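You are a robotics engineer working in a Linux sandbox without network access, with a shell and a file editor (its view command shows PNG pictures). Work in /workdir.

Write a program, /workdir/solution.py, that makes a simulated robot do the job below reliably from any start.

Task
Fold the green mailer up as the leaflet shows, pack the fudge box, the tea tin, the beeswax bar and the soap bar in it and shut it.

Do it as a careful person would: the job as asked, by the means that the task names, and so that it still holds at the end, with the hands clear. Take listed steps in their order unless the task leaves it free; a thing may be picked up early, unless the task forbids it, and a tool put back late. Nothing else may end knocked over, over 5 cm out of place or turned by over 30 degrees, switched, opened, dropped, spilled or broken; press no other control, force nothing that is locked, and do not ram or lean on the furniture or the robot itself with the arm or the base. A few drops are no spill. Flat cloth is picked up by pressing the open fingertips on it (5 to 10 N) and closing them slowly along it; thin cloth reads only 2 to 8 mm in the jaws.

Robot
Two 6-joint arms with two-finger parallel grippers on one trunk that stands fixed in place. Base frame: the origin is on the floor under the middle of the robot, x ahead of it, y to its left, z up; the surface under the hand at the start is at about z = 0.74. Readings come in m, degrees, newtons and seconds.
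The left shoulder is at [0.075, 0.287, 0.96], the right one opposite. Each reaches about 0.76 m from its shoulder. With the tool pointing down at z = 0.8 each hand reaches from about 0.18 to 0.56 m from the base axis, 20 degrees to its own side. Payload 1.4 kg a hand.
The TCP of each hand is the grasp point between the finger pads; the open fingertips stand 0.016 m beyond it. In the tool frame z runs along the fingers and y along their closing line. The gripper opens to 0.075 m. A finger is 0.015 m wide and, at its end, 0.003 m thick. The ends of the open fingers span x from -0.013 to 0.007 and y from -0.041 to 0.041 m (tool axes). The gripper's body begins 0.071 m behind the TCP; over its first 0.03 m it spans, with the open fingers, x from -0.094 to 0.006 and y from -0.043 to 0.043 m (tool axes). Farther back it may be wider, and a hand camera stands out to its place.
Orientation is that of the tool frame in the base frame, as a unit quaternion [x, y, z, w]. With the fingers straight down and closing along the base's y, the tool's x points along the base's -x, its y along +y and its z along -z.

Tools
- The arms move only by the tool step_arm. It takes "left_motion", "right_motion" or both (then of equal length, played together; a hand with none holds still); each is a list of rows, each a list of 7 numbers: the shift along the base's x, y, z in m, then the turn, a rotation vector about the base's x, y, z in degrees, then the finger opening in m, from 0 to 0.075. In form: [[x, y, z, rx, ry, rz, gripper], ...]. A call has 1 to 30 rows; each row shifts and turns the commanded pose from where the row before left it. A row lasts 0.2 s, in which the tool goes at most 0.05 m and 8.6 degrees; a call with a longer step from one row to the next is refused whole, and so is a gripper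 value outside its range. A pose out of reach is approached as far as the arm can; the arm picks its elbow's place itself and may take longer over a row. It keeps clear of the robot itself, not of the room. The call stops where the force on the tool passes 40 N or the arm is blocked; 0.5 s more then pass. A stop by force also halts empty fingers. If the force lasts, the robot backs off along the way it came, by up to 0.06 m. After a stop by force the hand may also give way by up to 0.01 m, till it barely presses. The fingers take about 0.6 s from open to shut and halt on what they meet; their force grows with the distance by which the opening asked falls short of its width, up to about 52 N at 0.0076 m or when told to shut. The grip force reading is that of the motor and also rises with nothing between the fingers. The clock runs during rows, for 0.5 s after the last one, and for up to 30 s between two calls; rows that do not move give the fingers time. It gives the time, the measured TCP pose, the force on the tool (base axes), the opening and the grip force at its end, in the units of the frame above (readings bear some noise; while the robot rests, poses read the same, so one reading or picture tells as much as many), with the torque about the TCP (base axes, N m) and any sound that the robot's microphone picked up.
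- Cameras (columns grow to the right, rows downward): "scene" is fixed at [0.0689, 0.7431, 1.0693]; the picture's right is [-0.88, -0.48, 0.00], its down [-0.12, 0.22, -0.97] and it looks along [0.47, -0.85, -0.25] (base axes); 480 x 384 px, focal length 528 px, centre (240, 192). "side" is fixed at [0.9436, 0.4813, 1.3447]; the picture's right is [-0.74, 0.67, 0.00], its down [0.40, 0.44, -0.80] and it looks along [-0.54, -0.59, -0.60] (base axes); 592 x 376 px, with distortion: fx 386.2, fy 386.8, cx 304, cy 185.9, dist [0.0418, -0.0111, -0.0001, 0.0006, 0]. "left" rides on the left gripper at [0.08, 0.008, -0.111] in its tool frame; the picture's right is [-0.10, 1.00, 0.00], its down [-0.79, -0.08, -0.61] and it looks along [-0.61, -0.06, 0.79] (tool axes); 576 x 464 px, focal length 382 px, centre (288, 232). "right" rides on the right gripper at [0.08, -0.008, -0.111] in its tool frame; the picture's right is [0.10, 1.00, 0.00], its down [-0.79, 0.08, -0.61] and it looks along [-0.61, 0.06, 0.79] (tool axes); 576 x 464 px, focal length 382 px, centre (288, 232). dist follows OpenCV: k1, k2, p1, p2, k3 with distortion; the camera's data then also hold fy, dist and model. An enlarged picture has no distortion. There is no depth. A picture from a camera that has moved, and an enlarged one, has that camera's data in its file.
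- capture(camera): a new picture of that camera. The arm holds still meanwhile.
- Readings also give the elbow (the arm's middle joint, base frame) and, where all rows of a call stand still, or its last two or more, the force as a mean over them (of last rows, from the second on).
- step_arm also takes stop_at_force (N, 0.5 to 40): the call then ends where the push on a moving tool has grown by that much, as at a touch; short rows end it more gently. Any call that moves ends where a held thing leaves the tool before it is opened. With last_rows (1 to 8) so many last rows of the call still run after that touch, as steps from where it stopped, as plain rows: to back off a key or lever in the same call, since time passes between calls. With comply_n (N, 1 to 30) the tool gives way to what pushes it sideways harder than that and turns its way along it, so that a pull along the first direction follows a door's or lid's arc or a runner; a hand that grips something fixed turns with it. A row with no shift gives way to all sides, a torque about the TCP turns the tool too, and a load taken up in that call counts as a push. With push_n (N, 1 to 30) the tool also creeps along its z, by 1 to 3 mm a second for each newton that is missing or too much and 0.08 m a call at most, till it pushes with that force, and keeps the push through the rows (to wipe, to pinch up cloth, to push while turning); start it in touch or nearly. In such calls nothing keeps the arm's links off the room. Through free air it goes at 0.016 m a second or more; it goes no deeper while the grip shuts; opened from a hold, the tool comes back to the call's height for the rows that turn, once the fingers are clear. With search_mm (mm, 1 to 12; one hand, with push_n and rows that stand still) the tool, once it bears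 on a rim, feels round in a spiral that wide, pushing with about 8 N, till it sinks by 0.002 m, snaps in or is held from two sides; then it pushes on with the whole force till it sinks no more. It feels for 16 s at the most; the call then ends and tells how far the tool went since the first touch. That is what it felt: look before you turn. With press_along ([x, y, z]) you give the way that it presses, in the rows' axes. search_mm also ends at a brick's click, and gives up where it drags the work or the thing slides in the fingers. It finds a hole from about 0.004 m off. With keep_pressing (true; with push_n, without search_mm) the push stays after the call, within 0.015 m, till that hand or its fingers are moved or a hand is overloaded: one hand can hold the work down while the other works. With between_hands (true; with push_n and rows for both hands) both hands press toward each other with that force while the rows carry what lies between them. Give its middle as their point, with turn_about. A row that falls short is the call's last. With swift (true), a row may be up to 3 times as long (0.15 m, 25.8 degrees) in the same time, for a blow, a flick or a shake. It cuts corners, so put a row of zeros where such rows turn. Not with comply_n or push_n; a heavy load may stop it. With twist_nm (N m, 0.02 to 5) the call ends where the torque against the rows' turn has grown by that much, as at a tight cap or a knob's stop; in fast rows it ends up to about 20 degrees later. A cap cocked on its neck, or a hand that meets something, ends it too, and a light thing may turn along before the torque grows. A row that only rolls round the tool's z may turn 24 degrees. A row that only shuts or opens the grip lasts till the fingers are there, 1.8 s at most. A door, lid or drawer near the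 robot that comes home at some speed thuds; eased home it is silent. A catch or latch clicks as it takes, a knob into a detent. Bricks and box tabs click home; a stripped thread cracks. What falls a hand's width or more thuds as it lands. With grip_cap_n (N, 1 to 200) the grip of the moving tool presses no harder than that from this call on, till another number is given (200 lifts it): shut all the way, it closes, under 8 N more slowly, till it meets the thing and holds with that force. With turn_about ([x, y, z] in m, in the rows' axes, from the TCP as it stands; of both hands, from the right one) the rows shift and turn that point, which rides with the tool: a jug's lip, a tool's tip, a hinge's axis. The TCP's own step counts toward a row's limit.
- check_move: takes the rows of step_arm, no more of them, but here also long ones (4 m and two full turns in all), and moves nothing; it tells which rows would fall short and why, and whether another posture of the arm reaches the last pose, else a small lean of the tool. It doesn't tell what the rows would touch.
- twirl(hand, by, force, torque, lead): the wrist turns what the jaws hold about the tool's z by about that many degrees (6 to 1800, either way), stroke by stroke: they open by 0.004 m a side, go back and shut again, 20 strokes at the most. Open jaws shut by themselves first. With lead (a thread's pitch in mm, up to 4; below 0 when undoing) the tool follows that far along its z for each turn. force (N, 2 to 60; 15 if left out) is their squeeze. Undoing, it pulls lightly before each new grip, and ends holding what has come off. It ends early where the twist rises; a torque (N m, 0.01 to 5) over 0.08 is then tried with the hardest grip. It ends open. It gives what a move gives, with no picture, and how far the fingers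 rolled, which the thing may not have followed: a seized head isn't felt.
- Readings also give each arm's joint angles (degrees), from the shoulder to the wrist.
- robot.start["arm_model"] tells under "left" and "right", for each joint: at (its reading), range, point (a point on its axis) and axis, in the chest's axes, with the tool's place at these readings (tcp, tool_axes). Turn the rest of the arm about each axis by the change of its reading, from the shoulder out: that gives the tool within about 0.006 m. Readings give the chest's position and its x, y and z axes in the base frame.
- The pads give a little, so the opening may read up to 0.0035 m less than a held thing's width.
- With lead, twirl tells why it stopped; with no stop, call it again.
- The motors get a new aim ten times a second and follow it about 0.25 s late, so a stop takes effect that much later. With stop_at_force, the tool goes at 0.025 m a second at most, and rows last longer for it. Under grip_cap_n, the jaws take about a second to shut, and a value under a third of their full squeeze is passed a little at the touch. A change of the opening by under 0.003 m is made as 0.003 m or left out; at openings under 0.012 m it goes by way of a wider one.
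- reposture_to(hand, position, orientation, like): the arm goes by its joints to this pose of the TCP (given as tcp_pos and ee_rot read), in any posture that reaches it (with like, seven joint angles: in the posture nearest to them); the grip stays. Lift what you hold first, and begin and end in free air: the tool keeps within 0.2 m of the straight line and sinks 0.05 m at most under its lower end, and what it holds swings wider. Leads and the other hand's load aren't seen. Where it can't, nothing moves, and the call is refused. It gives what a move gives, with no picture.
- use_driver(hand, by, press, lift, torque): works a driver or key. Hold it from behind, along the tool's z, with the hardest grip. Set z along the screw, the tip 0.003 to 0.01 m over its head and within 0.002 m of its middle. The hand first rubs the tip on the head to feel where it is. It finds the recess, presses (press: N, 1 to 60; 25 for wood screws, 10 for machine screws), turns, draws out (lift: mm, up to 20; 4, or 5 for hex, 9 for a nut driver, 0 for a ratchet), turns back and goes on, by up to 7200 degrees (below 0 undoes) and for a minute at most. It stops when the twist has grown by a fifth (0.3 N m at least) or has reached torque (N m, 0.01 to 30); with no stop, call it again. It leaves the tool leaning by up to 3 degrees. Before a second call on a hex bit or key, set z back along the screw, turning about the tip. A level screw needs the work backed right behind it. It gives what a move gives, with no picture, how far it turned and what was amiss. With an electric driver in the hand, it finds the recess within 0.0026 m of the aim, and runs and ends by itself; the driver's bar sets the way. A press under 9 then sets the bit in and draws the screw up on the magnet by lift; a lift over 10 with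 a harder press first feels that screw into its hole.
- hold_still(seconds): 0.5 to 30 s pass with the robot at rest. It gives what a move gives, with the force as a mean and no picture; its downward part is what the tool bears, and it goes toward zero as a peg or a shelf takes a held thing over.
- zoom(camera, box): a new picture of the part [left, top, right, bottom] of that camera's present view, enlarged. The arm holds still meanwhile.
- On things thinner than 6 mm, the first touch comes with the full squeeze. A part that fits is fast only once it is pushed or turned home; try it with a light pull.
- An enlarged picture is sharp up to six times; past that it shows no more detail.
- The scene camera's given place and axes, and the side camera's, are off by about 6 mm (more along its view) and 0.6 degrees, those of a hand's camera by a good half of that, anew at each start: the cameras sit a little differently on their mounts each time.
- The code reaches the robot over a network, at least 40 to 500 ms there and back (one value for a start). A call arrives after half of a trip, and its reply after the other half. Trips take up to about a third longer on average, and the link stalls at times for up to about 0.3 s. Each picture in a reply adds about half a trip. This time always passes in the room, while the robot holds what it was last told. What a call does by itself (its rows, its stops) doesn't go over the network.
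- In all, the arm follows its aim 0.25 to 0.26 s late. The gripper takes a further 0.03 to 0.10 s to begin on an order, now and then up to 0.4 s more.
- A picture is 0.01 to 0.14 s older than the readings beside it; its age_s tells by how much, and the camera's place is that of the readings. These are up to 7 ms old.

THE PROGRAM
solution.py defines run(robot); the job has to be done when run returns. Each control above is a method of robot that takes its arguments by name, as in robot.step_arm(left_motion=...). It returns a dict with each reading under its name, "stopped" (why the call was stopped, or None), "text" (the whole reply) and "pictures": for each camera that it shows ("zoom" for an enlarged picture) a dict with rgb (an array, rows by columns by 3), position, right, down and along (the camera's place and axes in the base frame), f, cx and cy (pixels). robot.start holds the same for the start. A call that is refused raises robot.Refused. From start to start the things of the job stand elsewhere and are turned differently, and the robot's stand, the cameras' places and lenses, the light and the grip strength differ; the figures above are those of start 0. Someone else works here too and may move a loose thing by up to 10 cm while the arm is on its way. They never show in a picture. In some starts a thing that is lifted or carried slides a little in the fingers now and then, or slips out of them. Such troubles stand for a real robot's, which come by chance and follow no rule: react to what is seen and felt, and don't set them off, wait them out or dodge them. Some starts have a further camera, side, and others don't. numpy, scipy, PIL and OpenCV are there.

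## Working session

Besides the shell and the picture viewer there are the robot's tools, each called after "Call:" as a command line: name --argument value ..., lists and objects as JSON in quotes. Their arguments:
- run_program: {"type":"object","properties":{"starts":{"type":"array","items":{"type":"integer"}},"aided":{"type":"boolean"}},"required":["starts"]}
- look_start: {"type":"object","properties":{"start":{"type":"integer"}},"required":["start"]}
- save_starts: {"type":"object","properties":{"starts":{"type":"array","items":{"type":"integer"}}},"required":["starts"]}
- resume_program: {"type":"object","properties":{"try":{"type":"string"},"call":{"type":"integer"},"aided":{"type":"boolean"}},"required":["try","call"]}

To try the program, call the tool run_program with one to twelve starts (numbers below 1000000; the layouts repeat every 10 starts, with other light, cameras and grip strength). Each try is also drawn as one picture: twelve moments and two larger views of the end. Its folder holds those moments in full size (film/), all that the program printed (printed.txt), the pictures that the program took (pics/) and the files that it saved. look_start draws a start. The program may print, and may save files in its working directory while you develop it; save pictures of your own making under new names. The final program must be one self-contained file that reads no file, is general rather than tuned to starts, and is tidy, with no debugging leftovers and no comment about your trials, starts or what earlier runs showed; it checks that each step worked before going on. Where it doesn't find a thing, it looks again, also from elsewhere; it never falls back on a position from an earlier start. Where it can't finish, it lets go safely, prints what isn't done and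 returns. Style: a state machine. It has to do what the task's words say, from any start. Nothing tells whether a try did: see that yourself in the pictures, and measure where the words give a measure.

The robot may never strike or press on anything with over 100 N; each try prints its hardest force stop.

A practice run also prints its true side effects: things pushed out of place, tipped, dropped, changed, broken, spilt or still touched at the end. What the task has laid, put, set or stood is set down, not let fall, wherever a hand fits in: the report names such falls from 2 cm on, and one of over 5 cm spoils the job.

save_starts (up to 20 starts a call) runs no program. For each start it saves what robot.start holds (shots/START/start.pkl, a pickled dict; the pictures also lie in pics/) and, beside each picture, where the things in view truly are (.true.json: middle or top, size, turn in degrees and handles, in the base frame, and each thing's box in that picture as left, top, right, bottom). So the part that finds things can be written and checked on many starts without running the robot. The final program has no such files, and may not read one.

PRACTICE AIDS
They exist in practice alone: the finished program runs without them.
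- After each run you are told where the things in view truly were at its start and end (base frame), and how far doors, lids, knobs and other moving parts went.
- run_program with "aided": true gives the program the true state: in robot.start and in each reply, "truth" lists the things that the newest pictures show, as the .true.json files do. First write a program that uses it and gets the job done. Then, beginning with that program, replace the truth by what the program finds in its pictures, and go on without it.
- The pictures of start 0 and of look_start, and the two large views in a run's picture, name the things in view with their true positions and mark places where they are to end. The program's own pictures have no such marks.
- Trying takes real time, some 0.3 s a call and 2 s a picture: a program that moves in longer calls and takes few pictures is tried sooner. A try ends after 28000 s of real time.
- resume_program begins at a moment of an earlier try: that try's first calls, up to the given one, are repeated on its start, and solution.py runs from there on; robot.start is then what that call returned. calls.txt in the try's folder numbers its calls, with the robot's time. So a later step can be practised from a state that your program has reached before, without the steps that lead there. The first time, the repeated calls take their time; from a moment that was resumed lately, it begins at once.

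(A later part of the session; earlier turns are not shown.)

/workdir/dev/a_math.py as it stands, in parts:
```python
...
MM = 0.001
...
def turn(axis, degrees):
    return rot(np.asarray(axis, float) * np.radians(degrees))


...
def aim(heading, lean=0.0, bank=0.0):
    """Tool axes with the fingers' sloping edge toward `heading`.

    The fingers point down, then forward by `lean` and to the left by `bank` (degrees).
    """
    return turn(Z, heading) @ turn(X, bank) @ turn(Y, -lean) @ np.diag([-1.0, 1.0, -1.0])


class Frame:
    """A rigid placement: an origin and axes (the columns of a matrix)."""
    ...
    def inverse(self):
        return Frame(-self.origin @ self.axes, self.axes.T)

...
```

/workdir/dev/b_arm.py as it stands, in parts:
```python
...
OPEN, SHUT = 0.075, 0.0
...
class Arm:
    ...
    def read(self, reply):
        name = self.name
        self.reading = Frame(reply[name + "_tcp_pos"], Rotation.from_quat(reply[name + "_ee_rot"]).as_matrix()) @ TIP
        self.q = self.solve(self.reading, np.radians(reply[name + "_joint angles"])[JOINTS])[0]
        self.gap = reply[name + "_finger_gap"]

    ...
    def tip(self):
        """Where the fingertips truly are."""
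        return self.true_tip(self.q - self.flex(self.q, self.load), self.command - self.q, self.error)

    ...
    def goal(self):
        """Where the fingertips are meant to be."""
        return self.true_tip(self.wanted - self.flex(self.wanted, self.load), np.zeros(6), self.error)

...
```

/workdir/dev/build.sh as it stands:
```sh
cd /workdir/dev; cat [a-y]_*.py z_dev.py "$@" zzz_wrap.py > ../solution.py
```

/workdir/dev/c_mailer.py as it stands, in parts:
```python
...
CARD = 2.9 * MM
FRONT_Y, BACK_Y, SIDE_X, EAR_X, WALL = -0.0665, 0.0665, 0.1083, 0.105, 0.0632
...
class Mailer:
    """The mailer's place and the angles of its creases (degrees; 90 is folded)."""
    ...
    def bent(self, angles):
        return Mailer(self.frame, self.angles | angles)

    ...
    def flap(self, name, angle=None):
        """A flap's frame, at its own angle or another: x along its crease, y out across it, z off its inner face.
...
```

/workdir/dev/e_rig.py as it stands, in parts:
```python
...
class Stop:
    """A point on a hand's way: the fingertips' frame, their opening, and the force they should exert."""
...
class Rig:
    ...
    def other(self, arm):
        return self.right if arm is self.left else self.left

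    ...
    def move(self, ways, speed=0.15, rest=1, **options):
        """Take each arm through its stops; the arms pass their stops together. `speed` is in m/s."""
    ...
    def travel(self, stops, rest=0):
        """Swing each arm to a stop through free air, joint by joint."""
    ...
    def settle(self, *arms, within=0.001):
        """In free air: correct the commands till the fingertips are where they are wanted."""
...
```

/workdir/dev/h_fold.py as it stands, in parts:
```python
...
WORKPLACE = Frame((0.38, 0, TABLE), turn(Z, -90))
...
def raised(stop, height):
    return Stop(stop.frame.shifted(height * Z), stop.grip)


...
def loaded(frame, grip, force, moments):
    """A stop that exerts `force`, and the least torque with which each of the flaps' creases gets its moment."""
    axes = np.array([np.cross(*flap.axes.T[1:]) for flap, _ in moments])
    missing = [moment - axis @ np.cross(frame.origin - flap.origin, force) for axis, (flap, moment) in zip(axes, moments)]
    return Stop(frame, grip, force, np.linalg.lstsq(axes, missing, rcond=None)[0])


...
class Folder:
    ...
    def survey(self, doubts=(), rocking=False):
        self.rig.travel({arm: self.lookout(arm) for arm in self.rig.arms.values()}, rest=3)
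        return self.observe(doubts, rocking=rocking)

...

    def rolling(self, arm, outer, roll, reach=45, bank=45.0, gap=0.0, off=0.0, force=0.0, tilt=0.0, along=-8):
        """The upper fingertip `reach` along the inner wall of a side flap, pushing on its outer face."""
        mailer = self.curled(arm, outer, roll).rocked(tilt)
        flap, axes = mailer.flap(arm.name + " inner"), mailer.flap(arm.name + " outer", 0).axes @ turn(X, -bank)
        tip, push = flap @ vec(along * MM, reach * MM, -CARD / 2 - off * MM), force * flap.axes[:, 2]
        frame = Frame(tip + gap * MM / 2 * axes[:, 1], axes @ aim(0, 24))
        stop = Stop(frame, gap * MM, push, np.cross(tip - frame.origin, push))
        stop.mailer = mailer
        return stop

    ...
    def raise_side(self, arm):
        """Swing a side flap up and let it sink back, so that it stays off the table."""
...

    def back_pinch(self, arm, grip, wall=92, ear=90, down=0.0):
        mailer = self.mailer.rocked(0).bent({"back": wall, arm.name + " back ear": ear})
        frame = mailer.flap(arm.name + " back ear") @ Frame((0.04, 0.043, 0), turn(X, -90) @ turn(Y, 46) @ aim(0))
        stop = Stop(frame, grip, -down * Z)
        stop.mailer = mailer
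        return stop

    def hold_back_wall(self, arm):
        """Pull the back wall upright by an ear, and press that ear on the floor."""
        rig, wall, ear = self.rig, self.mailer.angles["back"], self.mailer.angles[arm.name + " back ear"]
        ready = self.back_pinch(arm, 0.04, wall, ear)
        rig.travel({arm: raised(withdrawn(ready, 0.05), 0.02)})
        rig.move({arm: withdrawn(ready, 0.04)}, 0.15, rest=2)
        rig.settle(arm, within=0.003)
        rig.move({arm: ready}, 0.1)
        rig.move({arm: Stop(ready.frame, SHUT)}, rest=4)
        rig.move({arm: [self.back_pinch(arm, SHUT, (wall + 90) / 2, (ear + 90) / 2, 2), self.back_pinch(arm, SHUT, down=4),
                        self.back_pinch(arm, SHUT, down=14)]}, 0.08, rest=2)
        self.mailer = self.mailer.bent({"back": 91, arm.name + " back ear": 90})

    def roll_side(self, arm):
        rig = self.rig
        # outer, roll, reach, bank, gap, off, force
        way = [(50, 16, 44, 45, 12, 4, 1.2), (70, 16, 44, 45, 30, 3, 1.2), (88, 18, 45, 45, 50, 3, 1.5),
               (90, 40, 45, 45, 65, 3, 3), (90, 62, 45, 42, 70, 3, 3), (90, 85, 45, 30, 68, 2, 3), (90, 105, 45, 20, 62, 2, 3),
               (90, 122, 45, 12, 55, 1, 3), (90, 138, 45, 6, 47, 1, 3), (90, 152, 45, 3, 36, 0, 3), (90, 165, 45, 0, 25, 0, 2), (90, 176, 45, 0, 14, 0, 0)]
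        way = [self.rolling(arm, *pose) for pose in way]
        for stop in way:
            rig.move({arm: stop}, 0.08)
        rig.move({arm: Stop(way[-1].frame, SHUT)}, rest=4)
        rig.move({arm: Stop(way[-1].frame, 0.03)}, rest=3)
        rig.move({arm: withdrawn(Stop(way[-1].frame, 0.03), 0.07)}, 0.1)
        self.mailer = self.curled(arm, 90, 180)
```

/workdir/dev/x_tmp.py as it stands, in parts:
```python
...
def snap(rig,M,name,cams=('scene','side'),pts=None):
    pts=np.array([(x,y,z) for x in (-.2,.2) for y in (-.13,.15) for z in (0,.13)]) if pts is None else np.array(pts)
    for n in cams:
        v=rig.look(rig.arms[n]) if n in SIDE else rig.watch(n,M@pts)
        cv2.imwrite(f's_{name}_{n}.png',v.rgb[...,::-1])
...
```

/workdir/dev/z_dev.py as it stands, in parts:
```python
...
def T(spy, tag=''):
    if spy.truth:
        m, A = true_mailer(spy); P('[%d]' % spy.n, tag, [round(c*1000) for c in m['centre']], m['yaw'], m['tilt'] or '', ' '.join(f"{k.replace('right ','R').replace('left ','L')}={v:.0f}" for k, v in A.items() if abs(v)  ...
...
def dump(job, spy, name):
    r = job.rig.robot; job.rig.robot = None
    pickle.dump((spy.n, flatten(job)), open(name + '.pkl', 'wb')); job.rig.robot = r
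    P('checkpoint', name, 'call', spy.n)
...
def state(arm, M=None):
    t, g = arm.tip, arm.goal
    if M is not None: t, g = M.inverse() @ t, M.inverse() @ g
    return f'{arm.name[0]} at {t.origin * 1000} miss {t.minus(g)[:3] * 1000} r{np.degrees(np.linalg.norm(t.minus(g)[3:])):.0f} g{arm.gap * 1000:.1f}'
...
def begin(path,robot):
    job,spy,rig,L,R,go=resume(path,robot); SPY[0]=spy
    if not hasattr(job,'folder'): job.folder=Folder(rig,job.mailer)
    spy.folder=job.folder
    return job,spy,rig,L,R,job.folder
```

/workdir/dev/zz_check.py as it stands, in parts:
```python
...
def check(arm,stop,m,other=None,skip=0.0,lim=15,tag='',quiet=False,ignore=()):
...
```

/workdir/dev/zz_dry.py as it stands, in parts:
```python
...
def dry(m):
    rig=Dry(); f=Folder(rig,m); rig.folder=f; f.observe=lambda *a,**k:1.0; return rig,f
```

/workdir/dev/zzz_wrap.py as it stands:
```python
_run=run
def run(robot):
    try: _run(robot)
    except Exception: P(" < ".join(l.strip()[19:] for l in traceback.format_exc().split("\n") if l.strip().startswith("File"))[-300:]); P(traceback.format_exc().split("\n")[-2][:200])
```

```bash
cd /workdir/dev; cat > /tmp/c3.py <<'E'
exec(open('/workdir/dev/zz_dry.py').read())
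rig,f=dry(Mailer(WORKPLACE,{'front':88,'back':92,'left front ear':82,'right front ear':90,'left back ear':90,'right back ear':90}))
m=f.mailer
for up,out,sl in [(40,43,46),(40,43,52),(38,48,52),(38,48,56),(36,50,60)]:
    fr=m.flap('left back ear')@Frame((up*MM,out*MM,0),turn(X,-90)@turn(Y,sl)@aim(0))
    st=Stop(fr,0,-14*Z); check(L,st,m,f.rolling(R,90,122,45,12,55),skip=.012,lim=25,tag=(up,out,sl),ignore=('left back ear',)); print(np.degrees(st.q))
E
python3 /tmp/c3.py
```

```text
(40, 43, 46) slack    36 body    5 table   41 other   86 railend/railend 7:left front ear/finger 21:left wing/finger 21:lid/finger
[ 38.8  22.6 136.8 -18.2 116.8  29.2]
(40, 43, 52) slack    41 body   13 table   57 other   85 railend/railend 9:left wing/finger 9:lid/finger 10:left front ear/finger
[ 36.9  22.7 131.5  -8.  112.7  29.9]
(38, 48, 52) slack    40 body    9 table   55 other   86 railend/railend 5:left front ear/finger 14:left wing/finger 14:lid/finger
[ 37.5  22.5 132.5  -8.7 113.   30.4]
(38, 48, 56) slack    44 body   16 table   66 other   85 railend/railend 6:left front ear/finger 7:left wing/finger 7:lid/finger
[ 36.2  23.1 128.8  -2.3 110.3  30.6]
(36, 50, 60) slack    47 body   22 table   74 other   86 railend/railend 2:left wing/finger 2:lid/finger 5:left front ear/finger 15:tuck/j5
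[ 35.2  24.3 125.4   3.3 107.8  30.9]
```

```bash
cd /workdir/dev; sed -i 's/Frame((0.04, 0.043, 0), turn(X, -90) @ turn(Y, 46)/Frame((0.039, 0.046, 0), turn(X, -90) @ turn(Y, 52)/' h_fold.py
cat > e6.py <<'E'
def run(robot):
    job,spy,rig,L,R,f=begin('064*/l',robot)
    f.raise_side(R); f.survey(('right outer',)); dump(job,spy,'u'); f.hold_back_wall(L); dump(job,spy,'h')
    o=f.mailer.angles['right outer']-8
    rig.travel({R:raised(f.rolling(R,o,0,85,off=15),.03)}); rig.move({R:[f.rolling(R,o,0,80,off=15),f.rolling(R,o,0,45,off=12)]})
    f.roll_side(R)
    snap(rig,f.mailer.frame,'a',('side','right'),[(x,y,z) for x in (0,.15) for y in (-.08,.08) for z in (0,.08)])
E
sh build.sh e6.py
```

```text
(no output)
```

Call:
resume_program --try "064_start0" --call 245 --aided true

```text
start 0: the program ran to its end; ended at 560 s after 32 calls; force stops 0; side effects: gift mailer left back ear is still touched; gift mailer right inner is still touched; picture: runs/065_start0/film.png
truly, at the start (base frame, m): green mailer middle [0.453, 0.0, 0.741], turned -147.0 degrees; fudge box middle [0.4, 0.282, 0.749], turned -10.0 degrees; green mailer inside top [0.455, -0.003, 0.743], turned -147.0 degrees; tea tin middle [0.587, 0.245, 0.749], turned 179.0 degrees; beeswax bar middle [0.386, -0.454, 0.748], turned -100.0 degrees; soap bar middle [0.293, -0.324, 0.749], turned 179.0 degrees; green mailer right back ear middle [0.393, -0.154, 0.741], turned to 0.0 degrees (shut 90.0, open 0.0); green mailer right lid wing middle [0.459, -0.23, 0.741], turned to 0.0 degrees (shut 90.0, open 0.0); green mailer right inner wall middle [0.278, -0.114, 0.741], turned to 0.0 degrees (shut 90.0, open 0.0); green mailer right wall top middle [0.306, -0.095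, 0.741], turned to 0.0 degrees (shut 90.0, open 0.0); green mailer right front ear middle [0.287, 0.007, 0.741], turned to -0.0 degrees (shut 90.0, open 0.0); green mailer right outer wall middle [0.335, -0.076, 0.741], turned to 0.0 degrees (shut 90.0, open 0.0); green mailer front wall middle [0.399, 0.082, 0.741], turned to 0.0 degrees (shut 90.0, open 0.0); green mailer back wall middle [0.506, -0.082, 0.741], turned to -0.0 degrees (shut 90.0, open 0.0); green mailer lid middle [0.559, -0.162, 0.741], turned to 0.0 degrees (shut 90.0, open 0.0); green mailer tuck flap middle [0.61, -0.24, 0.741], turned to -0.0 degrees (shut 90.0, open 0.0)
truly, at the end (base frame, m): green mailer middle [0.384, -0.001, 0.741], turned -92.0 degrees; fudge box middle [0.4, 0.282, 0.749], turned -10.0 degrees; green mailer inside top [0.388, -0.001, 0.743], turned -92.0 degrees; tea tin middle [0.587, 0.245, 0.749], turned 179.0 degrees; beeswax bar middle [0.386, -0.454, 0.748], turned -100.0 degrees; soap bar middle [0.289, -0.339, 0.749], turned 159.0 degrees; green mailer left back ear middle [0.423, 0.102, 0.771], turned to 91.6 degrees (shut 90.0, open 0.0); green mailer right inner wall middle [0.379, -0.117, 0.811], turned to 76.8 degrees (shut 90.0, open 0.0); green mailer left front ear middle [0.349, 0.11, 0.774], turned to 81.5 degrees (shut 90.0, open 0.0); green mailer left outer wall middle [0.389, 0.139, 0.742], turned to 0.3 degrees (shut 90.0, open 0.0); green mailer right front ear middle [0.341, -0.106, 0.774], turned to 85.0 degrees (shut 90.0, open 0.0); green mailer right wall top middle [0.378, -0.145, 0.797], turned to 26.9 degrees (shut 90.0, open 0.0); green mailer right outer wall middle [0.379, -0.127, 0.767], turned to 55.0 degrees (shut 90.0, open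 0.0); green mailer left wall top middle [0.39, 0.174, 0.742], turned to 0.0 degrees (shut 90.0, open 0.0); green mailer right back ear middle [0.415, -0.107, 0.771], turned to 88.6 degrees (shut 90.0, open 0.0); green mailer left lid wing middle [0.452, 0.117, 0.871], turned to 0.1 degrees (shut 90.0, open 0.0)
truly, parts that move: green mailer right back ear turns from 90 (shut) to 0 (open) degrees: 0 at the start, 0 to 90.2 on the way, 88.6 at the end; green mailer right lid wing turns from 90 (shut) to 0 (open) degrees: 0 at the start, -4.4 to 0 on the way, -3.9 at the end; green mailer right inner wall turns from 90 (shut) to 0 (open) degrees: 0 at the start, 0 to 133.7 on the way, 76.8 at the end; green mailer right wall top turns from 90 (shut) to 0 (open) degrees: 0 at the start, 0 to 56.3 on the way, 26.9 at the end; green mailer right front ear turns from 90 (shut) to 0 (open) degrees: -0 at the start, -0 to 90.1 on the way, 85 at the end; green mailer right outer wall turns from 90 (shut) to 0 (open) degrees: 0 at the start, 0 to 90.5 on the way, 55 at the end; green mailer front wall turns from 90 (shut) to 0 (open) degrees: 0 at the start, 0 to 91 on the way, 88.6 at the end; green mailer back wall turns from 90 (shut) to 0 (open) degrees: -0 at the start, -0 to 91 on the way, 91 at the end
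```

```bash
/workdir/log | sed 's/Lfront ear=[0-9]*//g; s/, 741\]/]/' | cut -c1-220
```

```text
/workdir/runs/065_start0
[246] r at [106.   -7.9 121.4] miss [-2.5  0.1  6.5] r1 g0.0 P [-2.9  0.9 -2.2] [388, -3, 742] -90.0  Rinner=7  front=91 Rtop=15 Router=81 Rfront ear=89 Rback ear=85 Lback ear=80
[247] r at [217.4  -8.2  49.6] miss [-1.1 -0.3  0. ] r0 g0.0 [388, -3, 742] -90.0   front=91 Rtop=7 Router=38 Rfront ear=87 Lback ear=80 Rback ear=77
[248] l at [-58.2 -65.7  38.8] miss [-3.2  1.4 -0.7] r1 g2.3 [386, -3, 742] -91.0   front=89 Rtop=7 Router=38 Rfront ear=85 Lback ear=80 Rback ear=77
[249] l at [-55.4 -64.4  40.5] miss [-0.4  2.7  1. ] r0 g30.4 [386, -3] -91.0  front=89  Rtop=7 Router=37 Rfront ear=84 Lback ear=80 Rback ear=77
[250] l at [-71.4 -65.4 107.7] miss [0.5 2.4 2. ] r0 g30.4 ; r at [250.3  -5.6  65.9] miss [-0.1  2.4  1.4] r1 g0.0 [386, -3] -91.0   Rtop=7 front=89 Router=37 Lback ear=80 Rfront ear=84 Rback ear=77
[251] travel lr [386, -3] -91.0  Rtop=7  Rfront ear=84 Router=37 Rback ear=77
see [388.7   2.9 740.2] -90.8 tilt 0.1 sh 0.50 front=91 back=63 (82) Lback ear=80 Rfront ear=85(84) Rback ear=79(77) Router=37(37) Rtop=5(7) Rinner=4(1) Rwing=-3(0) 0.5s
checkpoint u call 253
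[254] travel l [386, -3] -91.0  Lback ear=80  back=62 front=89
[255] l at [-118.9   37.    95.1] miss [-0.8  0.2 -0.8] r0 g40.3 [386, -3] -91.0  Lback ear=80  back=62 front=89
[256] l at [-114.9   41.8   55.9] miss [-1.2 -2.2 -0.8] r0 g40.3 [386, -3] -91.0  Lback ear=80  back=62 front=89
[257] l at [-113.5   42.1   56. ] miss [ 0.1 -1.9 -0.8] r0 g2.1 [387, -3, 742] -90.0  Lback ear=79  back=62 front=89
[258] l at [-104.1   19.9   41.5] miss [1.1 0.8 2.8] r0 g2.1 P [  0.3   1.8 -16.4] [388, -3, 742] -90.0  Lback ear=89  back=91 front=89
checkpoint h call 258
[259] travel r [388, -3, 742] -90.0  Lback ear=89  Rtop=7 back=91 front=89
[260] r at [211.9  -7.4  46.5] miss [-2.7  0.6  0.4] r1 g0.0 [388, -3, 742] -90.0  Lback ear=89  Rtop=7 Router=34 Rfront ear=84
[261] r at [177.   -6.3  94.2] miss [-2.4  1.8  5.2] r2 g12.0 P [-1.  -0.1 -1.3] [388, -3, 742] -90.0  Lback ear=89  Rtop=7 Router=55 Rfront ear=85
[262] r at [148.   -8.4 103.3] miss [-1.3 -0.4  3.3] r1 g29.8 P [-2.2  0.7 -1.6] [388, -3, 742] -90.0  Lback ear=89 Rinner=3  Rtop=10 Router=73 Rfront ear=87
[263] r at [118.3  -6.5  98.3] miss [-1.   1.5  0.6] r1 g49.8 P [ 0.7 -1.1  0.7] [388, -3, 742] -90.0  Rinner=9 Lback ear=89 Rtop=16  Router=86 Rfront ear=89 Rwing=-4 Rback ear=90
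[264] r at [100.5  -7.1  86. ] miss [-2.1  0.8  1.5] r1 g65.1 P [-0.2 -0.7 -1.1] [388, -3] -90.0  Rtop=24 Rinner=22 Lback ear=89  Router=89 Rfront ear=90 Rback ear=90 Rwing=-4
[265] r at [90.6 -6.8 71.3] miss [-1.   1.1  1.1] r1 g71.2 P [ 0.  -0.7 -1.8] [387, -3] -90.0  Rtop=25 Rinner=45 Lback ear=89 Router=89  Rfront ear=90 Rback ear=90 Rwing=-4
[266] r at [88.3 -6.  58.1] miss [1.3 1.9 1.5] r1 g68.3 P [-0.8  0.1 -3.6] [387, -3] -90.0  Rtop=24 Rinner=70 Lback ear=89 Router=90 Rfront ear=90  Rback ear=90
[267] r at [81.8 -6.9 48.3] miss [-4.8  1.1  3.2] r1 g62.4 P [ 1.2  0.1 -3.2] [387, -3] -90.0  Rinner=86 Rtop=24 Lback ear=89 Router=90 Rfront ear=90  Rback ear=90
[268] r at [88.6 -6.7 38. ] miss [-0.8  1.3  1.8] r0 g55.4 P [ 1.   0.5 -3.4] [387, -3] -90.0  Rinner=104 Router=90 Rtop=24 Rfront ear=90 Lback ear=89  Rback ear=90
[269] r at [93.7 -6.7 30.8] miss [0.3 1.3 1.1] r1 g47.0 P [ 1.5  0.1 -2.5] [387, -3] -90.0  Rinner=119 Router=90 Rfront ear=90 Rtop=24 Lback ear=89  Rback ear=90
[270] r at [99.  -6.9 25.4] miss [1.6 1.1 1.3] r0 g36.1 P [ 2.2  0.2 -2. ] [387, -3] -90.0  Router=90 Rinner=131 Rfront ear=90 Lback ear=89 Rtop=25 Rback ear=90 
[271] r at [98.3 -7.  23.6] miss [-3.1  1.   2.4] r1 g23.7 P [ 1.8  0.5 -1.5] [388, -3] -90.0  Rinner=134 Router=90 Rfront ear=90 Lback ear=89 Rtop=27  Rback ear=90
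[272] r at [103.1  -8.2  22.7] miss [-1.3 -0.2  3. ] r1 g16.2 [388, -3] -90.0  Rinner=129 Router=90 Rfront ear=90 Lback ear=89 Rtop=40 Rback ear=90 
[273] r at [106.   -8.6  21.3] miss [ 1.7 -0.6  1.6] r1 g8.4 [388, -3, 742] -90.0  Router=90 Rinner=123 Rfront ear=90 Lback ear=89 Rtop=56 Rback ear=90 
[274] r at [102.7  -6.9  20.7] miss [-1.6  1.1  1. ] r1 g30.4 [388, -3] -90.0  Router=90 Rinner=118 Rfront ear=90 Lback ear=89 Rtop=46 Rback ear=90 
[275] r at [100.4 -35.3  88.8] miss [-3.9  1.2  5.1] r1 g30.7 [384, -1, 742] -92.0  Lback ear=92 Rinner=77  Rfront ear=85 Rtop=27 Router=55 Rback ear=89
```

```bash
cd /workdir/dev; python3 - <<'E'
s=open('h_fold.py').read()
s=s.replace('''reach=45, bank=45.0, gap=0.0, off=0.0, force=0.0, tilt=0.0, along=-8):
        """The upper fingertip `reach` along the inner wall of a side flap, pushing on its outer face."""''','''reach=45, bank=45.0, off=0.0, force=0.0, tilt=0.0, along=-8, clear=5):
        """One fingertip `reach` along a side flap's inner wall, on its outer face; the other stays `clear` of the outer wall."""''')
s=s.replace('''        frame = Frame(tip + gap * MM / 2 * axes[:, 1], axes @ aim(0, 24))
        stop = Stop(frame, gap * MM, push''','''        gap = max(SIDE_X + CARD / 2 + clear * MM - abs((mailer.frame.inverse() @ tip)[0]), 0) / np.cos(np.radians(bank))
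        frame = Frame(tip + gap / 2 * axes[:, 1], axes @ aim(0, 24))
        stop = Stop(frame, gap, push''')
i=s.index("        # outer, roll, reach, bank, gap"); j=s.index("        way = [self.rolling(arm, *pose)")
s=s[:i]+'''        # outer, roll, reach, bank, off, force
        way = [(50, 10, 26, 45, 4, 1.3), (70, 12, 26, 45, 3, 1.3), (88, 16, 26, 45, 3, 1.8),
               (90, 40, 26, 45, 3, 4), (90, 62, 26, 42, 3, 4), (90, 85, 26, 30, 2, 4), (90, 105, 26, 20, 2, 4),
               (90, 122, 27, 12, 1, 4.5), (90, 138, 28, 6, 1, 4.5), (90, 152, 29, 3, 0, 4.5), (90, 165, 30, 0, 0, 3), (90, 176, 30, 0, 0, 0)]
'''+s[j:]
open('h_fold.py','w').write(s)
E
cat > e6.py <<'E'
def run(robot):
    job,spy,rig,L,R,f=begin('065*/h',robot)
    o=f.mailer.angles['right outer']-3
    rig.travel({R:raised(f.rolling(R,o,0,85,off=15),.03)}); rig.move({R:[f.rolling(R,o,0,80,off=15),f.rolling(R,o,0,26,off=15)]})
    f.roll_side(R)
    snap(rig,f.mailer.frame,'a',('side','right'),[(x,y,z) for x in (0,.15) for y in (-.08,.08) for z in (0,.08)])
E
sh build.sh e6.py
```

```text
(no output)
```

Call:
resume_program --try "065_start0" --call 258 --aided true

```text
start 0: the program ran to its end; ended at 559 s after 19 calls; force stops 0; side effects: gift mailer left back ear is still touched; picture: runs/066_start0/film.png
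truly, at the start (base frame, m): green mailer middle [0.453, 0.0, 0.741], turned -147.0 degrees; fudge box middle [0.4, 0.282, 0.749], turned -10.0 degrees; green mailer inside top [0.455, -0.003, 0.743], turned -147.0 degrees; tea tin middle [0.587, 0.245, 0.749], turned 179.0 degrees; beeswax bar middle [0.386, -0.454, 0.748], turned -100.0 degrees; soap bar middle [0.293, -0.324, 0.749], turned 179.0 degrees; green mailer right back ear middle [0.393, -0.154, 0.741], turned to 0.0 degrees (shut 90.0, open 0.0); green mailer right lid wing middle [0.459, -0.23, 0.741], turned to 0.0 degrees (shut 90.0, open 0.0); green mailer right inner wall middle [0.278, -0.114, 0.741], turned to 0.0 degrees (shut 90.0, open 0.0); green mailer right wall top middle [0.306, -0.095, 0.741], turned to 0.0 degrees (shut 90.0, open 0.0); green mailer right front ear middle [0.287, 0.007, 0.741], turned to -0.0 degrees (shut 90.0, open 0.0); green mailer right outer wall middle [0.335, -0.076, 0.741], turned to 0.0 degrees (shut 90.0, open 0.0); green mailer front wall middle [0.399, 0.082, 0.741], turned to 0.0 degrees (shut 90.0, open 0.0); green mailer back wall middle [0.506, -0.082, 0.741], turned to -0.0 degrees (shut 90.0, open 0.0); green mailer lid middle [0.559, -0.162, 0.741], turned to 0.0 degrees (shut 90.0, open 0.0); green mailer tuck flap middle [0.61, -0.24, 0.741], turned to -0.0 degrees (shut 90.0, open 0.0)
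truly, at the end (base frame, m): green mailer middle [0.384, -0.001, 0.741], turned -92.0 degrees; fudge box middle [0.4, 0.282, 0.749], turned -10.0 degrees; green mailer inside top [0.388, -0.001, 0.743], turned -92.0 degrees; tea tin middle [0.587, 0.245, 0.749], turned 179.0 degrees; beeswax bar middle [0.386, -0.454, 0.748], turned -100.0 degrees; soap bar middle [0.289, -0.339, 0.749], turned 159.0 degrees; green mailer left back ear middle [0.423, 0.102, 0.771], turned to 91.2 degrees (shut 90.0, open 0.0); green mailer left front ear middle [0.349, 0.109, 0.774], turned to 81.5 degrees (shut 90.0, open 0.0); green mailer right inner wall middle [0.38, -0.124, 0.813], turned to 73.3 degrees (shut 90.0, open 0.0); green mailer left outer wall middle [0.389, 0.139, 0.742], turned to 0.4 degrees (shut 90.0, open 0.0); green mailer right front ear middle [0.342, -0.108, 0.774], turned to 84.3 degrees (shut 90.0, open 0.0); green mailer right wall top middle [0.379, -0.15, 0.794], turned to 24.8 degrees (shut 90.0, open 0.0); green mailer left wall top middle [0.39, 0.173, 0.742], turned to 0.0 degrees (shut 90.0, open 0.0); green mailer right outer wall middle [0.38, -0.129, 0.766], turned to 51.5 degrees (shut 90.0, open 0.0); green mailer left lid wing middle [0.452, 0.117, 0.871], turned to 0.1 degrees (shut 90.0, open 0.0); green mailer right lid wing middle [0.444, -0.124, 0.871], turned to -1.4 degrees (shut 90.0, open 0.0)
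truly, parts that move: green mailer right back ear turns from 90 (shut) to 0 (open) degrees: 0 at the start, 0 to 90 on the way, 89.6 at the end; green mailer right lid wing turns from 90 (shut) to 0 (open) degrees: 0 at the start, -4.9 to 0 on the way, -1.4 at the end; green mailer right inner wall turns from 90 (shut) to 0 (open) degrees: 0 at the start, 0 to 128.2 on the way, 73.3 at the end; green mailer right wall top turns from 90 (shut) to 0 (open) degrees: 0 at the start, 0 to 53 on the way, 24.8 at the end; green mailer right front ear turns from 90 (shut) to 0 (open) degrees: -0 at the start, -0 to 90.1 on the way, 84.3 at the end; green mailer right outer wall turns from 90 (shut) to 0 (open) degrees: 0 at the start, 0 to 90.5 on the way, 51.5 at the end; green mailer front wall turns from 90 (shut) to 0 (open) degrees: 0 at the start, 0 to 91 on the way, 88.6 at the end; green mailer back wall turns from 90 (shut) to 0 (open) degrees: -0 at the start, -0 to 91 on the way, 91 at the end
```

```bash
/workdir/log | sed 's/L[a-z]* ear=[0-9]*//g; s/, 741\]/]/' | cut -c1-220
```

```text
/workdir/runs/066_start0
[259] travel r [388, -3, 742] -90.0    Rtop=7 back=91 front=89
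[260] r at [192.3  -6.9  42.2] miss [-4.1  1.1  0.3] r0 g0.0 [388, -3, 742] -90.0   Rtop=7  Router=35 Rfront ear=84 Rback ear=88
[261] r at [167.5  -5.4  81.1] miss [-2.8  2.6  6.3] r2 g0.0 P [-1.4  0.1 -1.4] [388, -3, 742] -90.0   Rtop=7  Router=53 Rfront ear=85 Rback ear=88
[262] r at [135.6  -8.5  94.6] miss [-3.9 -0.5  2.5] r1 g0.0 P [-0.3 -0.5  0.2] [387, -3, 742] -90.0   Rtop=8  Router=73 Rfront ear=87 Rback ear=89
[263] r at [112.   -7.5  94.9] miss [0.7 0.5 1.2] r0 g9.9 P [-2.1  0.2 -0.9] [387, -2, 742] -91.0  Rinner=7  Rtop=14  Router=87 Rfront ear=89 Rwing=-4 Rback ear=90
[264] r at [100.9  -6.9  84. ] miss [-2.4  1.1  2.6] r1 g33.0 P [-1.9 -0.  -2.2] [386, -2] -91.0  Rtop=27 Rinner=16   Router=90 Rfront ear=90 Rback ear=90 Rwing=-5
[265] r at [96.3 -6.2 73.1] miss [-2.2  1.7  3. ] r1 g44.1 P [-0.8 -0.3 -3.3] [386, -2] -91.0  Rtop=35  Rinner=32 Router=90  Rfront ear=90 Rback ear=90 Rwing=-4
[266] r at [95.6 -5.8 66.5] miss [-0.   2.1  5.6] r1 g44.1 P [-2.7  1.6 -7.8] [386, -2] -91.0  Rtop=36 Rinner=53  Router=90 Rfront ear=90  Rback ear=90 Rwing=-4
[267] r at [93.  -5.4 57.4] miss [-2.3  2.6  3.8] r1 g41.2 P [ 0.6  0.7 -5.4] [386, -2] -91.0  Rtop=38 Rinner=75  Router=90 Rfront ear=90  Rback ear=90
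[268] r at [96.8 -5.1 49.5] miss [0.6 2.8 2. ] r1 g38.4 P [ 1.6  0.  -4.6] [386, -2] -91.0  Rtop=38 Rinner=97 Router=90  Rfront ear=90  Rback ear=90
[269] r at [99.5 -5.8 44.1] miss [1.5 2.2 1.1] r1 g33.0 P [ 2.5 -0.3 -3.2] [386, -2] -91.0  Rtop=38 Rinner=111 Router=90  Rfront ear=90  Rback ear=90
[270] r at [104.2  -6.7  39.8] miss [3.3 1.3 1.3] r1 g28.1 P [ 2.9 -0.1 -2.9] [386, -2] -91.0  Rinner=124 Rtop=38 Router=90 Rfront ear=90   Rback ear=90
[271] r at [103.7  -7.4  37.1] miss [-0.1  0.6  1.3] r0 g22.3 P [ 2.4  0.5 -1.6] [386, -2] -91.0  Rinner=128 Router=90 Rtop=38 Rfront ear=90   Rback ear=90
[272] r at [103.6  -7.3  36.3] miss [-3.   0.7  1.6] r0 g16.6 [387, -3] -90.0  Rinner=128 Router=90 Rtop=38 Rfront ear=90   Rback ear=90
[273] r at [106.5  -7.1  35.5] miss [-0.1  0.9  0.8] r0 g8.6 [387, -3, 742] -90.0  Rinner=125 Router=90 Rtop=53 Rfront ear=90  Rback ear=90 
[274] r at [102.8  -6.   35.8] miss [-3.8  2.   1.2] r1 g30.4 [387, -3] -90.0  Rinner=116 Router=89 Rtop=41 Rfront ear=90  Rback ear=90 
[275] r at [103.3 -37.2 100.7] miss [-3.2 -0.7  2.1] r1 g30.4 [384, -1, 742] -92.0    Rinner=73 Rfront ear=84 Rtop=25 Router=52
```

```bash
cd /workdir/dev; python3 - <<'E'
s=open('h_fold.py').read()
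s=s.replace('''        rig.move({arm: [self.back_pinch(arm, SHUT, (wall + 90) / 2, (ear + 90) / 2, 2), self.back_pinch(arm, SHUT, down=4),
                        self.back_pinch(arm, SHUT, down=14)]}, 0.08, rest=2)
        self.mailer = self.mailer.bent({"back": 91, arm.name + " back ear": 90})
''','''        rig.move({arm: [self.back_pinch(arm, SHUT, (wall + 90) / 2, (ear + 90) / 2, 1), self.back_pinch(arm, SHUT, down=2),
                        self.back_pinch(arm, SHUT, down=7)]}, 0.08, rest=2)
        rig.move({arm: raised(self.back_pinch(arm, SHUT, 88), (arm.tip.origin - arm.goal.origin)[2])}, 0.03, rest=2)
        rig.settle(arm, within=0.001)
        self.mailer = self.mailer.bent({"back": 88, arm.name + " back ear": 90})
''')
i=s.index("        # outer, roll, reach, bank, off"); j=s.index("        way = [self.rolling(arm, *pose)")
s=s[:i]+'''        # outer, roll, reach, bank, off, force
        way = [(50, 10, 38, 45, 4, 0.7), (70, 16, 38, 45, 3, 1), (88, 22, 38, 45, 3, 1.2),
               (90, 42, 38, 45, 3, 1.4), (90, 62, 38, 42, 3, 1.7), (90, 85, 38, 30, 2, 2), (90, 105, 38, 20, 2, 2.3),
               (90, 122, 38, 12, 1, 2.5), (90, 138, 38, 6, 1, 2.7), (90, 152, 38, 3, 0, 2.5), (90, 165, 38, 0, 0, 1.5), (90, 176, 38, 0, 0, 0)]
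'''+s[j:]
open('h_fold.py','w').write(s)
E
cat > e6.py <<'E'
def run(robot):
    job,spy,rig,L,R,f=begin('065*/u',robot)
    f.hold_back_wall(L); T(spy,state(L,f.mailer.frame)); dump(job,spy,'h')
    o=f.mailer.angles['right outer']-3
    rig.travel({R:raised(f.rolling(R,o,0,85,off=15),.03)}); rig.move({R:[f.rolling(R,o,0,80,off=15),f.rolling(R,o,0,38,off=13)]})
    f.roll_side(R)
    snap(rig,f.mailer.frame,'a',('side','right'),[(x,y,z) for x in (0,.15) for y in (-.08,.08) for z in (0,.08)])
E
sh build.sh e6.py
```

```text
(no output)
```

Call:
resume_program --try "065_start0" --call 253 --aided true

```text
start 0: the program ran to its end; ended at 553 s after 20 calls; force stops 0; side effects: gift mailer left back ear is still touched; gift mailer right inner is still touched; gift mailer right dust is still touched; picture: runs/067_start0/film.png
truly, at the start (base frame, m): green mailer middle [0.453, 0.0, 0.741], turned -147.0 degrees; fudge box middle [0.4, 0.282, 0.749], turned -10.0 degrees; green mailer inside top [0.455, -0.003, 0.743], turned -147.0 degrees; tea tin middle [0.587, 0.245, 0.749], turned 179.0 degrees; beeswax bar middle [0.386, -0.454, 0.748], turned -100.0 degrees; soap bar middle [0.293, -0.324, 0.749], turned 179.0 degrees; green mailer right back ear middle [0.393, -0.154, 0.741], turned to 0.0 degrees (shut 90.0, open 0.0); green mailer right lid wing middle [0.459, -0.23, 0.741], turned to 0.0 degrees (shut 90.0, open 0.0); green mailer right inner wall middle [0.278, -0.114, 0.741], turned to 0.0 degrees (shut 90.0, open 0.0); green mailer right wall top middle [0.306, -0.095, 0.741], turned to 0.0 degrees (shut 90.0, open 0.0); green mailer right front ear middle [0.287, 0.007, 0.741], turned to -0.0 degrees (shut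 90.0, open 0.0); green mailer right outer wall middle [0.335, -0.076, 0.741], turned to 0.0 degrees (shut 90.0, open 0.0); green mailer front wall middle [0.399, 0.082, 0.741], turned to 0.0 degrees (shut 90.0, open 0.0); green mailer back wall middle [0.506, -0.082, 0.741], turned to -0.0 degrees (shut 90.0, open 0.0); green mailer lid middle [0.559, -0.162, 0.741], turned to 0.0 degrees (shut 90.0, open 0.0); green mailer tuck flap middle [0.61, -0.24, 0.741], turned to -0.0 degrees (shut 90.0, open 0.0)
truly, at the end (base frame, m): green mailer middle [0.383, 0.014, 0.741], turned -93.0 degrees; fudge box middle [0.397, 0.29, 0.749], turned -12.0 degrees; green mailer inside top [0.387, 0.014, 0.743], turned -93.0 degrees; tea tin middle [0.587, 0.245, 0.749], turned 179.0 degrees; beeswax bar middle [0.386, -0.454, 0.748], turned -100.0 degrees; soap bar middle [0.289, -0.339, 0.749], turned 159.0 degrees; green mailer right wall top middle [0.378, -0.092, 0.804], turned to 97.4 degrees (shut 90.0, open 0.0); green mailer right outer wall middle [0.378, -0.095, 0.773], turned to 88.8 degrees (shut 90.0, open 0.0); green mailer left back ear middle [0.427, 0.115, 0.773], turned to 94.5 degrees (shut 90.0, open 0.0); green mailer right inner wall middle [0.379, -0.073, 0.777], turned to 54.0 degrees (shut 90.0, open 0.0); green mailer right back ear middle [0.416, -0.093, 0.773], turned to 89.5 degrees (shut 90.0, open 0.0); green mailer left front ear middle [0.349, 0.125, 0.774], turned to 81.4 degrees (shut 90.0, open 0.0); green mailer right front ear middle [0.339, -0.089, 0.774], turned to 89.5 degrees (shut 90.0, open 0.0); green mailer left outer wall middle [0.39, 0.154, 0.742], turned to 0.3 degrees (shut 90.0, open 0.0); green mailer left wall top middle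 [0.392, 0.189, 0.742], turned to 0.0 degrees (shut 90.0, open 0.0); green mailer right lid wing middle [0.449, -0.11, 0.871], turned to 7.3 degrees (shut 90.0, open 0.0)
truly, parts that move: green mailer right back ear turns from 90 (shut) to 0 (open) degrees: 0 at the start, 0 to 90 on the way, 89.5 at the end; green mailer right lid wing turns from 90 (shut) to 0 (open) degrees: 0 at the start, -2.7 to 7.3 on the way, 7.3 at the end; green mailer right inner wall turns from 90 (shut) to 0 (open) degrees: 0 at the start, 0 to 54.1 on the way, 54 at the end; green mailer right wall top turns from 90 (shut) to 0 (open) degrees: 0 at the start, 0 to 98.3 on the way, 97.4 at the end; green mailer right front ear turns from 90 (shut) to 0 (open) degrees: -0 at the start, -0 to 90 on the way, 89.5 at the end; green mailer right outer wall turns from 90 (shut) to 0 (open) degrees: 0 at the start, 0 to 90.4 on the way, 88.8 at the end; green mailer front wall turns from 90 (shut) to 0 (open) degrees: 0 at the start, 0 to 91 on the way, 88.5 at the end; green mailer back wall turns from 90 (shut) to 0 (open) degrees: -0 at the start, -0 to 90.7 on the way, 86.3 at the end
```

```bash
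/workdir/log | sed 's/L[a-z]* ear=[0-9]*//g; s/, 741\]/]/' | cut -c1-220 | tail -n +5
```

```text
[257] l at [-114.    41.9   54.2] miss [-0.4 -2.1 -2.6] r1 g2.1 [388, -3, 742] -90.0    back=62 front=89
[258] l at [-105.7   19.1   39.4] miss [-0.5 -0.   0.6] r1 g2.1 P [ 0.3  1.3 -8.2] [388, -3, 742] -89.0    back=91 front=89
[259] l at [-105.9   20.4   42.5] miss [-0.6 -1.5 -0.1] r0 g2.1 [390, -4, 742] -89.0 1   back=86 front=89
[262] l at [-105.6   21.8   42.5] miss [-0.2 -0.1  0.4] r0 g2.1 [391, -5, 743] -89.0 1   back=86 front=88
checkpoint h call 262
[263] travel r [392, -5, 743] -89.0 1   Rtop=7 back=86 front=88
[264] r at [201.7  -7.2  49.7] miss [-3.4  0.8 -0.7] r1 g0.0 [392, -5, 743] -89.0 1  Rtop=7  Router=33 Rfront ear=83
[265] r at [172.5  -7.8  88.1] miss [-3.7  0.2  2.9] r1 g0.0 P [ 0.3 -0.4  0.1] [392, -5, 743] -89.0 1  Rtop=7  Router=52 Rfront ear=85 Rback ear=84
[266] r at [134.7  -7.7 107.4] miss [-3.6  0.3  2.8] r1 g0.0 P [-0.8 -0.1  0.1] [390, -4, 743] -90.0 1 Rinner=2  Rtop=9  Router=74 Rfront ear=88
[267] r at [105.8  -9.4  99.5] miss [-1.9 -1.4 -1.4] r0 g19.9 P [ 1.  -0.7  1.6] [373, 11, 744] -100.0 1  Rinner=3 Rtop=10  Rback ear=89 Router=87 Rfront ear=89
[268] r at [100.7  -5.9  85.2] miss [ 1.9  2.1 -0. ] r1 g44.7 P [-1.4 -0.  -0.7] [376, 17, 743] -98.0   Rtop=15 Rinner=6  Router=90 Rback ear=90 Rfront ear=90
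[269] r at [95.6 -1.4 78. ] miss [2.3 6.6 7.1] r1 g58.0 P [-4.7  2.1 -6. ] [378, 22, 743] -98.0 1  Rtop=21 Rinner=11  Router=90 Rback ear=90 Rwing=-2 Rfront ear=90
[270] r at [86.2  1.6 71.4] miss [-3.5  9.6 12.9] r3 g58.0 P [-2.8  1.4 -7.3] [378, 22, 742] -98.0 1 Rtop=51  Rinner=12 Rback ear=90 Router=90  Rfront ear=90 Rwing=-3
[271] r at [83.3  0.9 55.5] miss [-6.2  8.9  7.1] r2 g55.0 P [ 0.9 -1.1 -2.4] [378, 22, 743] -98.0 1 Rtop=97  Router=89 Rback ear=90 Rinner=10  Rfront ear=90 Rwing=-2
[272] r at [86.4  3.6 51. ] miss [-5.2 11.5 10.4] r3 g48.1 P [ 0.9  0.6 -5.5] [379, 19, 742] -96.0  Rtop=98  Router=88 Rback ear=89 Rinner=27  Rfront ear=89
   [273] stopped in row 3 (right hand): the held thing left the tool; the commanded pose is now the measured one
 line 1501, in run <  line 1497, in run <  line 1300, in roll_side <  line 1469, in _logged <  line 700, in move <  line 720, in play <  line 676, in send
<run_path>.Trouble: the arm stopped short: stopped in row 3 (right hand): the held thing left the tool; the commanded pose is now the measured one
```

```bash
cd /workdir/dev; python3 - <<'E'
s=open('h_fold.py').read()
s=s.replace('''    def back_pinch(self, arm, grip, wall=92, ear=90, down=0.0):''','''    def back_pinch(self, arm, grip, wall=92, ear=90, down=0.0, clear=False):''')
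s=s.replace('''        stop = Stop(frame, grip, -down * Z)
        stop.mailer = mailer
''','''        stop = loaded(frame, grip, -down * Z, [(mailer.flap("back"), 0.03)]) if clear else Stop(frame, grip, -down * Z)
        stop.mailer = mailer
''')
s=s.replace('''                        self.back_pinch(arm, SHUT, down=7)]}, 0.08, rest=2)
        rig.move({arm: raised(self.back_pinch(arm, SHUT, 88), (arm.tip.origin - arm.goal.origin)[2])}, 0.03, rest=2)
        rig.settle(arm, within=0.001)
''','''                        self.back_pinch(arm, SHUT, down=12)]}, 0.08, rest=2)
''')
s=s.replace('''        for stop in way:
            rig.move({arm: stop}, 0.08)
        rig.move({arm: Stop(way[-1].frame, SHUT)}, rest=4)''','''        other = rig.other(arm)
        for stop in way:
            rig.move({arm: stop}, 0.08)
            if stop is way[3]:
                rig.move({other: self.back_pinch(other, SHUT, 88, down=5, clear=True)}, 0.03, rest=2)
        rig.move({arm: Stop(way[-1].frame, SHUT)}, rest=4)''')
open('h_fold.py','w').write(s)
E
sh build.sh e6.py
```

```text
(no output)
```

Call:
resume_program --try "065_start0" --call 253 --aided true

```text
start 0: the program ran to its end; ended at 561 s after 25 calls; force stops 0; side effects: gift mailer left back ear is still touched; picture: runs/068_start0/film.png
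truly, at the start (base frame, m): green mailer middle [0.453, 0.0, 0.741], turned -147.0 degrees; fudge box middle [0.4, 0.282, 0.749], turned -10.0 degrees; green mailer inside top [0.455, -0.003, 0.743], turned -147.0 degrees; tea tin middle [0.587, 0.245, 0.749], turned 179.0 degrees; beeswax bar middle [0.386, -0.454, 0.748], turned -100.0 degrees; soap bar middle [0.293, -0.324, 0.749], turned 179.0 degrees; green mailer right back ear middle [0.393, -0.154, 0.741], turned to 0.0 degrees (shut 90.0, open 0.0); green mailer right lid wing middle [0.459, -0.23, 0.741], turned to 0.0 degrees (shut 90.0, open 0.0); green mailer right inner wall middle [0.278, -0.114, 0.741], turned to 0.0 degrees (shut 90.0, open 0.0); green mailer right wall top middle [0.306, -0.095, 0.741], turned to 0.0 degrees (shut 90.0, open 0.0); green mailer right front ear middle [0.287, 0.007, 0.741], turned to -0.0 degrees (shut 90.0, open 0.0); green mailer right outer wall middle [0.335, -0.076, 0.741], turned to 0.0 degrees (shut 90.0, open 0.0); green mailer front wall middle [0.399, 0.082, 0.741], turned to 0.0 degrees (shut 90.0, open 0.0); green mailer back wall middle [0.506, -0.082, 0.741], turned to -0.0 degrees (shut 90.0, open 0.0); green mailer lid middle [0.559, -0.162, 0.741], turned to 0.0 degrees (shut 90.0, open 0.0); green mailer tuck flap middle [0.61, -0.24, 0.741], turned to -0.0 degrees (shut 90.0, open 0.0)
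truly, at the end (base frame, m): green mailer middle [0.383, 0.001, 0.742], turned -93.0 degrees; fudge box middle [0.4, 0.282, 0.749], turned -10.0 degrees; green mailer inside top [0.387, 0.0, 0.743], turned -93.0 degrees; tea tin middle [0.587, 0.245, 0.749], turned 179.0 degrees; beeswax bar middle [0.386, -0.454, 0.748], turned -100.0 degrees; soap bar middle [0.289, -0.339, 0.749], turned 159.0 degrees; green mailer left back ear middle [0.427, 0.102, 0.773], turned to 92.5 degrees (shut 90.0, open 0.0); green mailer right inner wall middle [0.376, -0.117, 0.811], turned to 45.1 degrees (shut 90.0, open 0.0); green mailer left front ear middle [0.35, 0.112, 0.774], turned to 81.5 degrees (shut 90.0, open 0.0); green mailer left outer wall middle [0.391, 0.14, 0.742], turned to 0.3 degrees (shut 90.0, open 0.0); green mailer right front ear middle [0.338, -0.105, 0.774], turned to 84.1 degrees (shut 90.0, open 0.0); green mailer right wall top middle [0.374, -0.146, 0.794], turned to 56.9 degrees (shut 90.0, open 0.0); green mailer right outer wall middle [0.375, -0.127, 0.766], turned to 51.1 degrees (shut 90.0, open 0.0); green mailer left wall top middle [0.393, 0.175, 0.742], turned to 0.0 degrees (shut 90.0, open 0.0); green mailer left lid wing middle [0.462, 0.117, 0.871], turned to 0.1 degrees (shut 90.0, open 0.0); green mailer right back ear middle [0.415, -0.109, 0.773], turned to 85.4 degrees (shut 90.0, open 0.0)
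truly, parts that move: green mailer right back ear turns from 90 (shut) to 0 (open) degrees: 0 at the start, 0 to 90 on the way, 85.4 at the end; green mailer right lid wing turns from 90 (shut) to 0 (open) degrees: 0 at the start, -1.6 to 0 on the way, -1.5 at the end; green mailer right inner wall turns from 90 (shut) to 0 (open) degrees: 0 at the start, 0 to 83.9 on the way, 45.1 at the end; green mailer right wall top turns from 90 (shut) to 0 (open) degrees: 0 at the start, 0 to 98.5 on the way, 56.9 at the end; green mailer right front ear turns from 90 (shut) to 0 (open) degrees: -0 at the start, -0 to 90 on the way, 84.1 at the end; green mailer right outer wall turns from 90 (shut) to 0 (open) degrees: 0 at the start, 0 to 90.4 on the way, 51.1 at the end; green mailer front wall turns from 90 (shut) to 0 (open) degrees: 0 at the start, 0 to 88.6 on the way, 88.5 at the end; green mailer back wall turns from 90 (shut) to 0 (open) degrees: -0 at the start, -0 to 91 on the way, 91 at the end
```

```bash
/workdir/log | sed 's/L[a-z]* ear=[0-9]*//g; s/, 741\]/]/' | cut -c1-220 | tail -n +6
```

```text
[258] l at [-104.2   20.2   41.9] miss [1.  1.1 3.1] r0 g2.1 P [  0.3   1.9 -14.6] [389, -3, 742] -90.0    back=91 front=88
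[258] l at [-104.3   20.2   41.5] miss [1.  1.1 3.1] r0 g2.1 [389, -3, 742] -90.0    back=91 front=88
checkpoint h call 258
[259] travel r [389, -3, 742] -90.0    Rtop=7 back=91 front=88
[260] r at [201.1  -7.2  51. ] miss [-4.1  0.8  0.7] r0 g0.0 [389, -3, 742] -90.0    Rtop=7 Router=34 Rfront ear=84
[261] r at [174.7  -7.9  88.5] miss [-1.5  0.1  3.3] r1 g0.0 P [-1.3  0.4 -1.1] [389, -3, 742] -90.0    Rtop=7 Router=51 Rfront ear=85
[262] r at [134.7  -8.4 106.5] miss [-3.6 -0.4  1.9] r1 g0.0 P [ 0.  -0.4  0.3] [388, -3, 742] -90.0  Rinner=2   Rtop=9 Router=74 Rfront ear=88
[263] r at [108.3  -7.8 100. ] miss [ 0.6  0.2 -1. ] r0 g19.9 P [-0.  -0.3  0.4] [388, -3] -90.0  Rinner=7  Rtop=13  Router=90 Rfront ear=90 Rback ear=90
[264] r at [97.4 -7.5 86.9] miss [-1.4  0.4  1.7] r1 g44.9 P [-0.2 -0.  -0.6] [388, -3] -90.0  Rinner=15 Rtop=30   Router=90 Rfront ear=90 Rback ear=90 Rwing=-2
[265] l at [-105.5   22.5   43.3] miss [-0.3  0.6  1.2] r0 g2.1 P [ 0.4  1.2 -6.3] [388, -3] -90.0  Rinner=14 Rtop=31   Router=90 Rfront ear=90 Rback ear=90
[266] r at [89.2 -6.6 74.6] miss [-4.   1.4  3.7] r1 g58.2 P [ 1.1 -0.4 -1. ] [387, -2] -91.0  Rtop=49 Rinner=13  Router=90 Rfront ear=90  Rback ear=90
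[267] r at [86.4 -6.3 63.5] miss [-3.2  1.7  5. ] r1 g58.0 P [-1.1  0.7 -3.8] [387, -2] -91.0  Rtop=72 Rinner=12  Router=90 Rfront ear=90  Rback ear=90
[268] r at [89.5 -6.1 48.8] miss [-0.1  1.9  0.5] r1 g55.0 P [ 0.7 -0.6 -1.4] [387, -2] -91.0  Rtop=98 Rinner=11 Router=89  Rfront ear=90 Rback ear=90 
[269] r at [89.3 -5.8 42.9] miss [-2.3  2.2  2.3] r1 g47.5 P [ 1.1  0.2 -2.7] [387, -2] -91.0  Rtop=98 Rinner=26 Router=89  Rfront ear=90 Rback ear=90 
[270] r at [93.7 -5.7 37.4] miss [-1.   2.3  2.2] r0 g40.7 P [ 1.5  0.2 -2.6] [387, -2] -91.0  Rinner=42 Rtop=98 Router=89 Rfront ear=90  Rback ear=90 
[271] r at [96.2 -5.2 33.8] miss [-2.5  2.7  3.4] r1 g31.7 P [ 1.9  0.2 -2.4] [388, -2] -91.0  Rinner=52 Router=89 Rtop=98 Rfront ear=90  Rback ear=90 
[272] r at [98.6 -4.9 31.4] miss [-4.1  3.   3.4] r1 g23.9 P [ 1.6  0.4 -1.5] [388, -3] -90.0  Rinner=61 Router=89 Rtop=98 Rfront ear=90  Rback ear=90 
[273] r at [101.1  -5.6  31.1] miss [-5.2  2.4  4.4] r1 g19.9 [388, -3] -90.0  Rinner=76 Router=90 Rtop=88 Rfront ear=90  Rback ear=90 
[274] r at [101.1  -5.9  31.1] miss [-5.2  2.1  4.4] r1 g18.3 [388, -3] -90.0  Rinner=84 Router=90 Rtop=82 Rfront ear=90  Rback ear=90 
[275] r at [101.   -6.4  31.4] miss [-5.3  1.6  4.7] r1 g30.0 [388, -2, 742] -90.0  Rinner=80 Router=88 Rtop=80 Rfront ear=89  Rback ear=89 
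[276] r at [101.4 -36.9  92.7] miss [-4.8 -0.4  2.1] r0 g30.0 [383, 1, 742] -93.0   Rinner=45  Rfront ear=84 Rtop=57 Router=51 Rback ear=85
```

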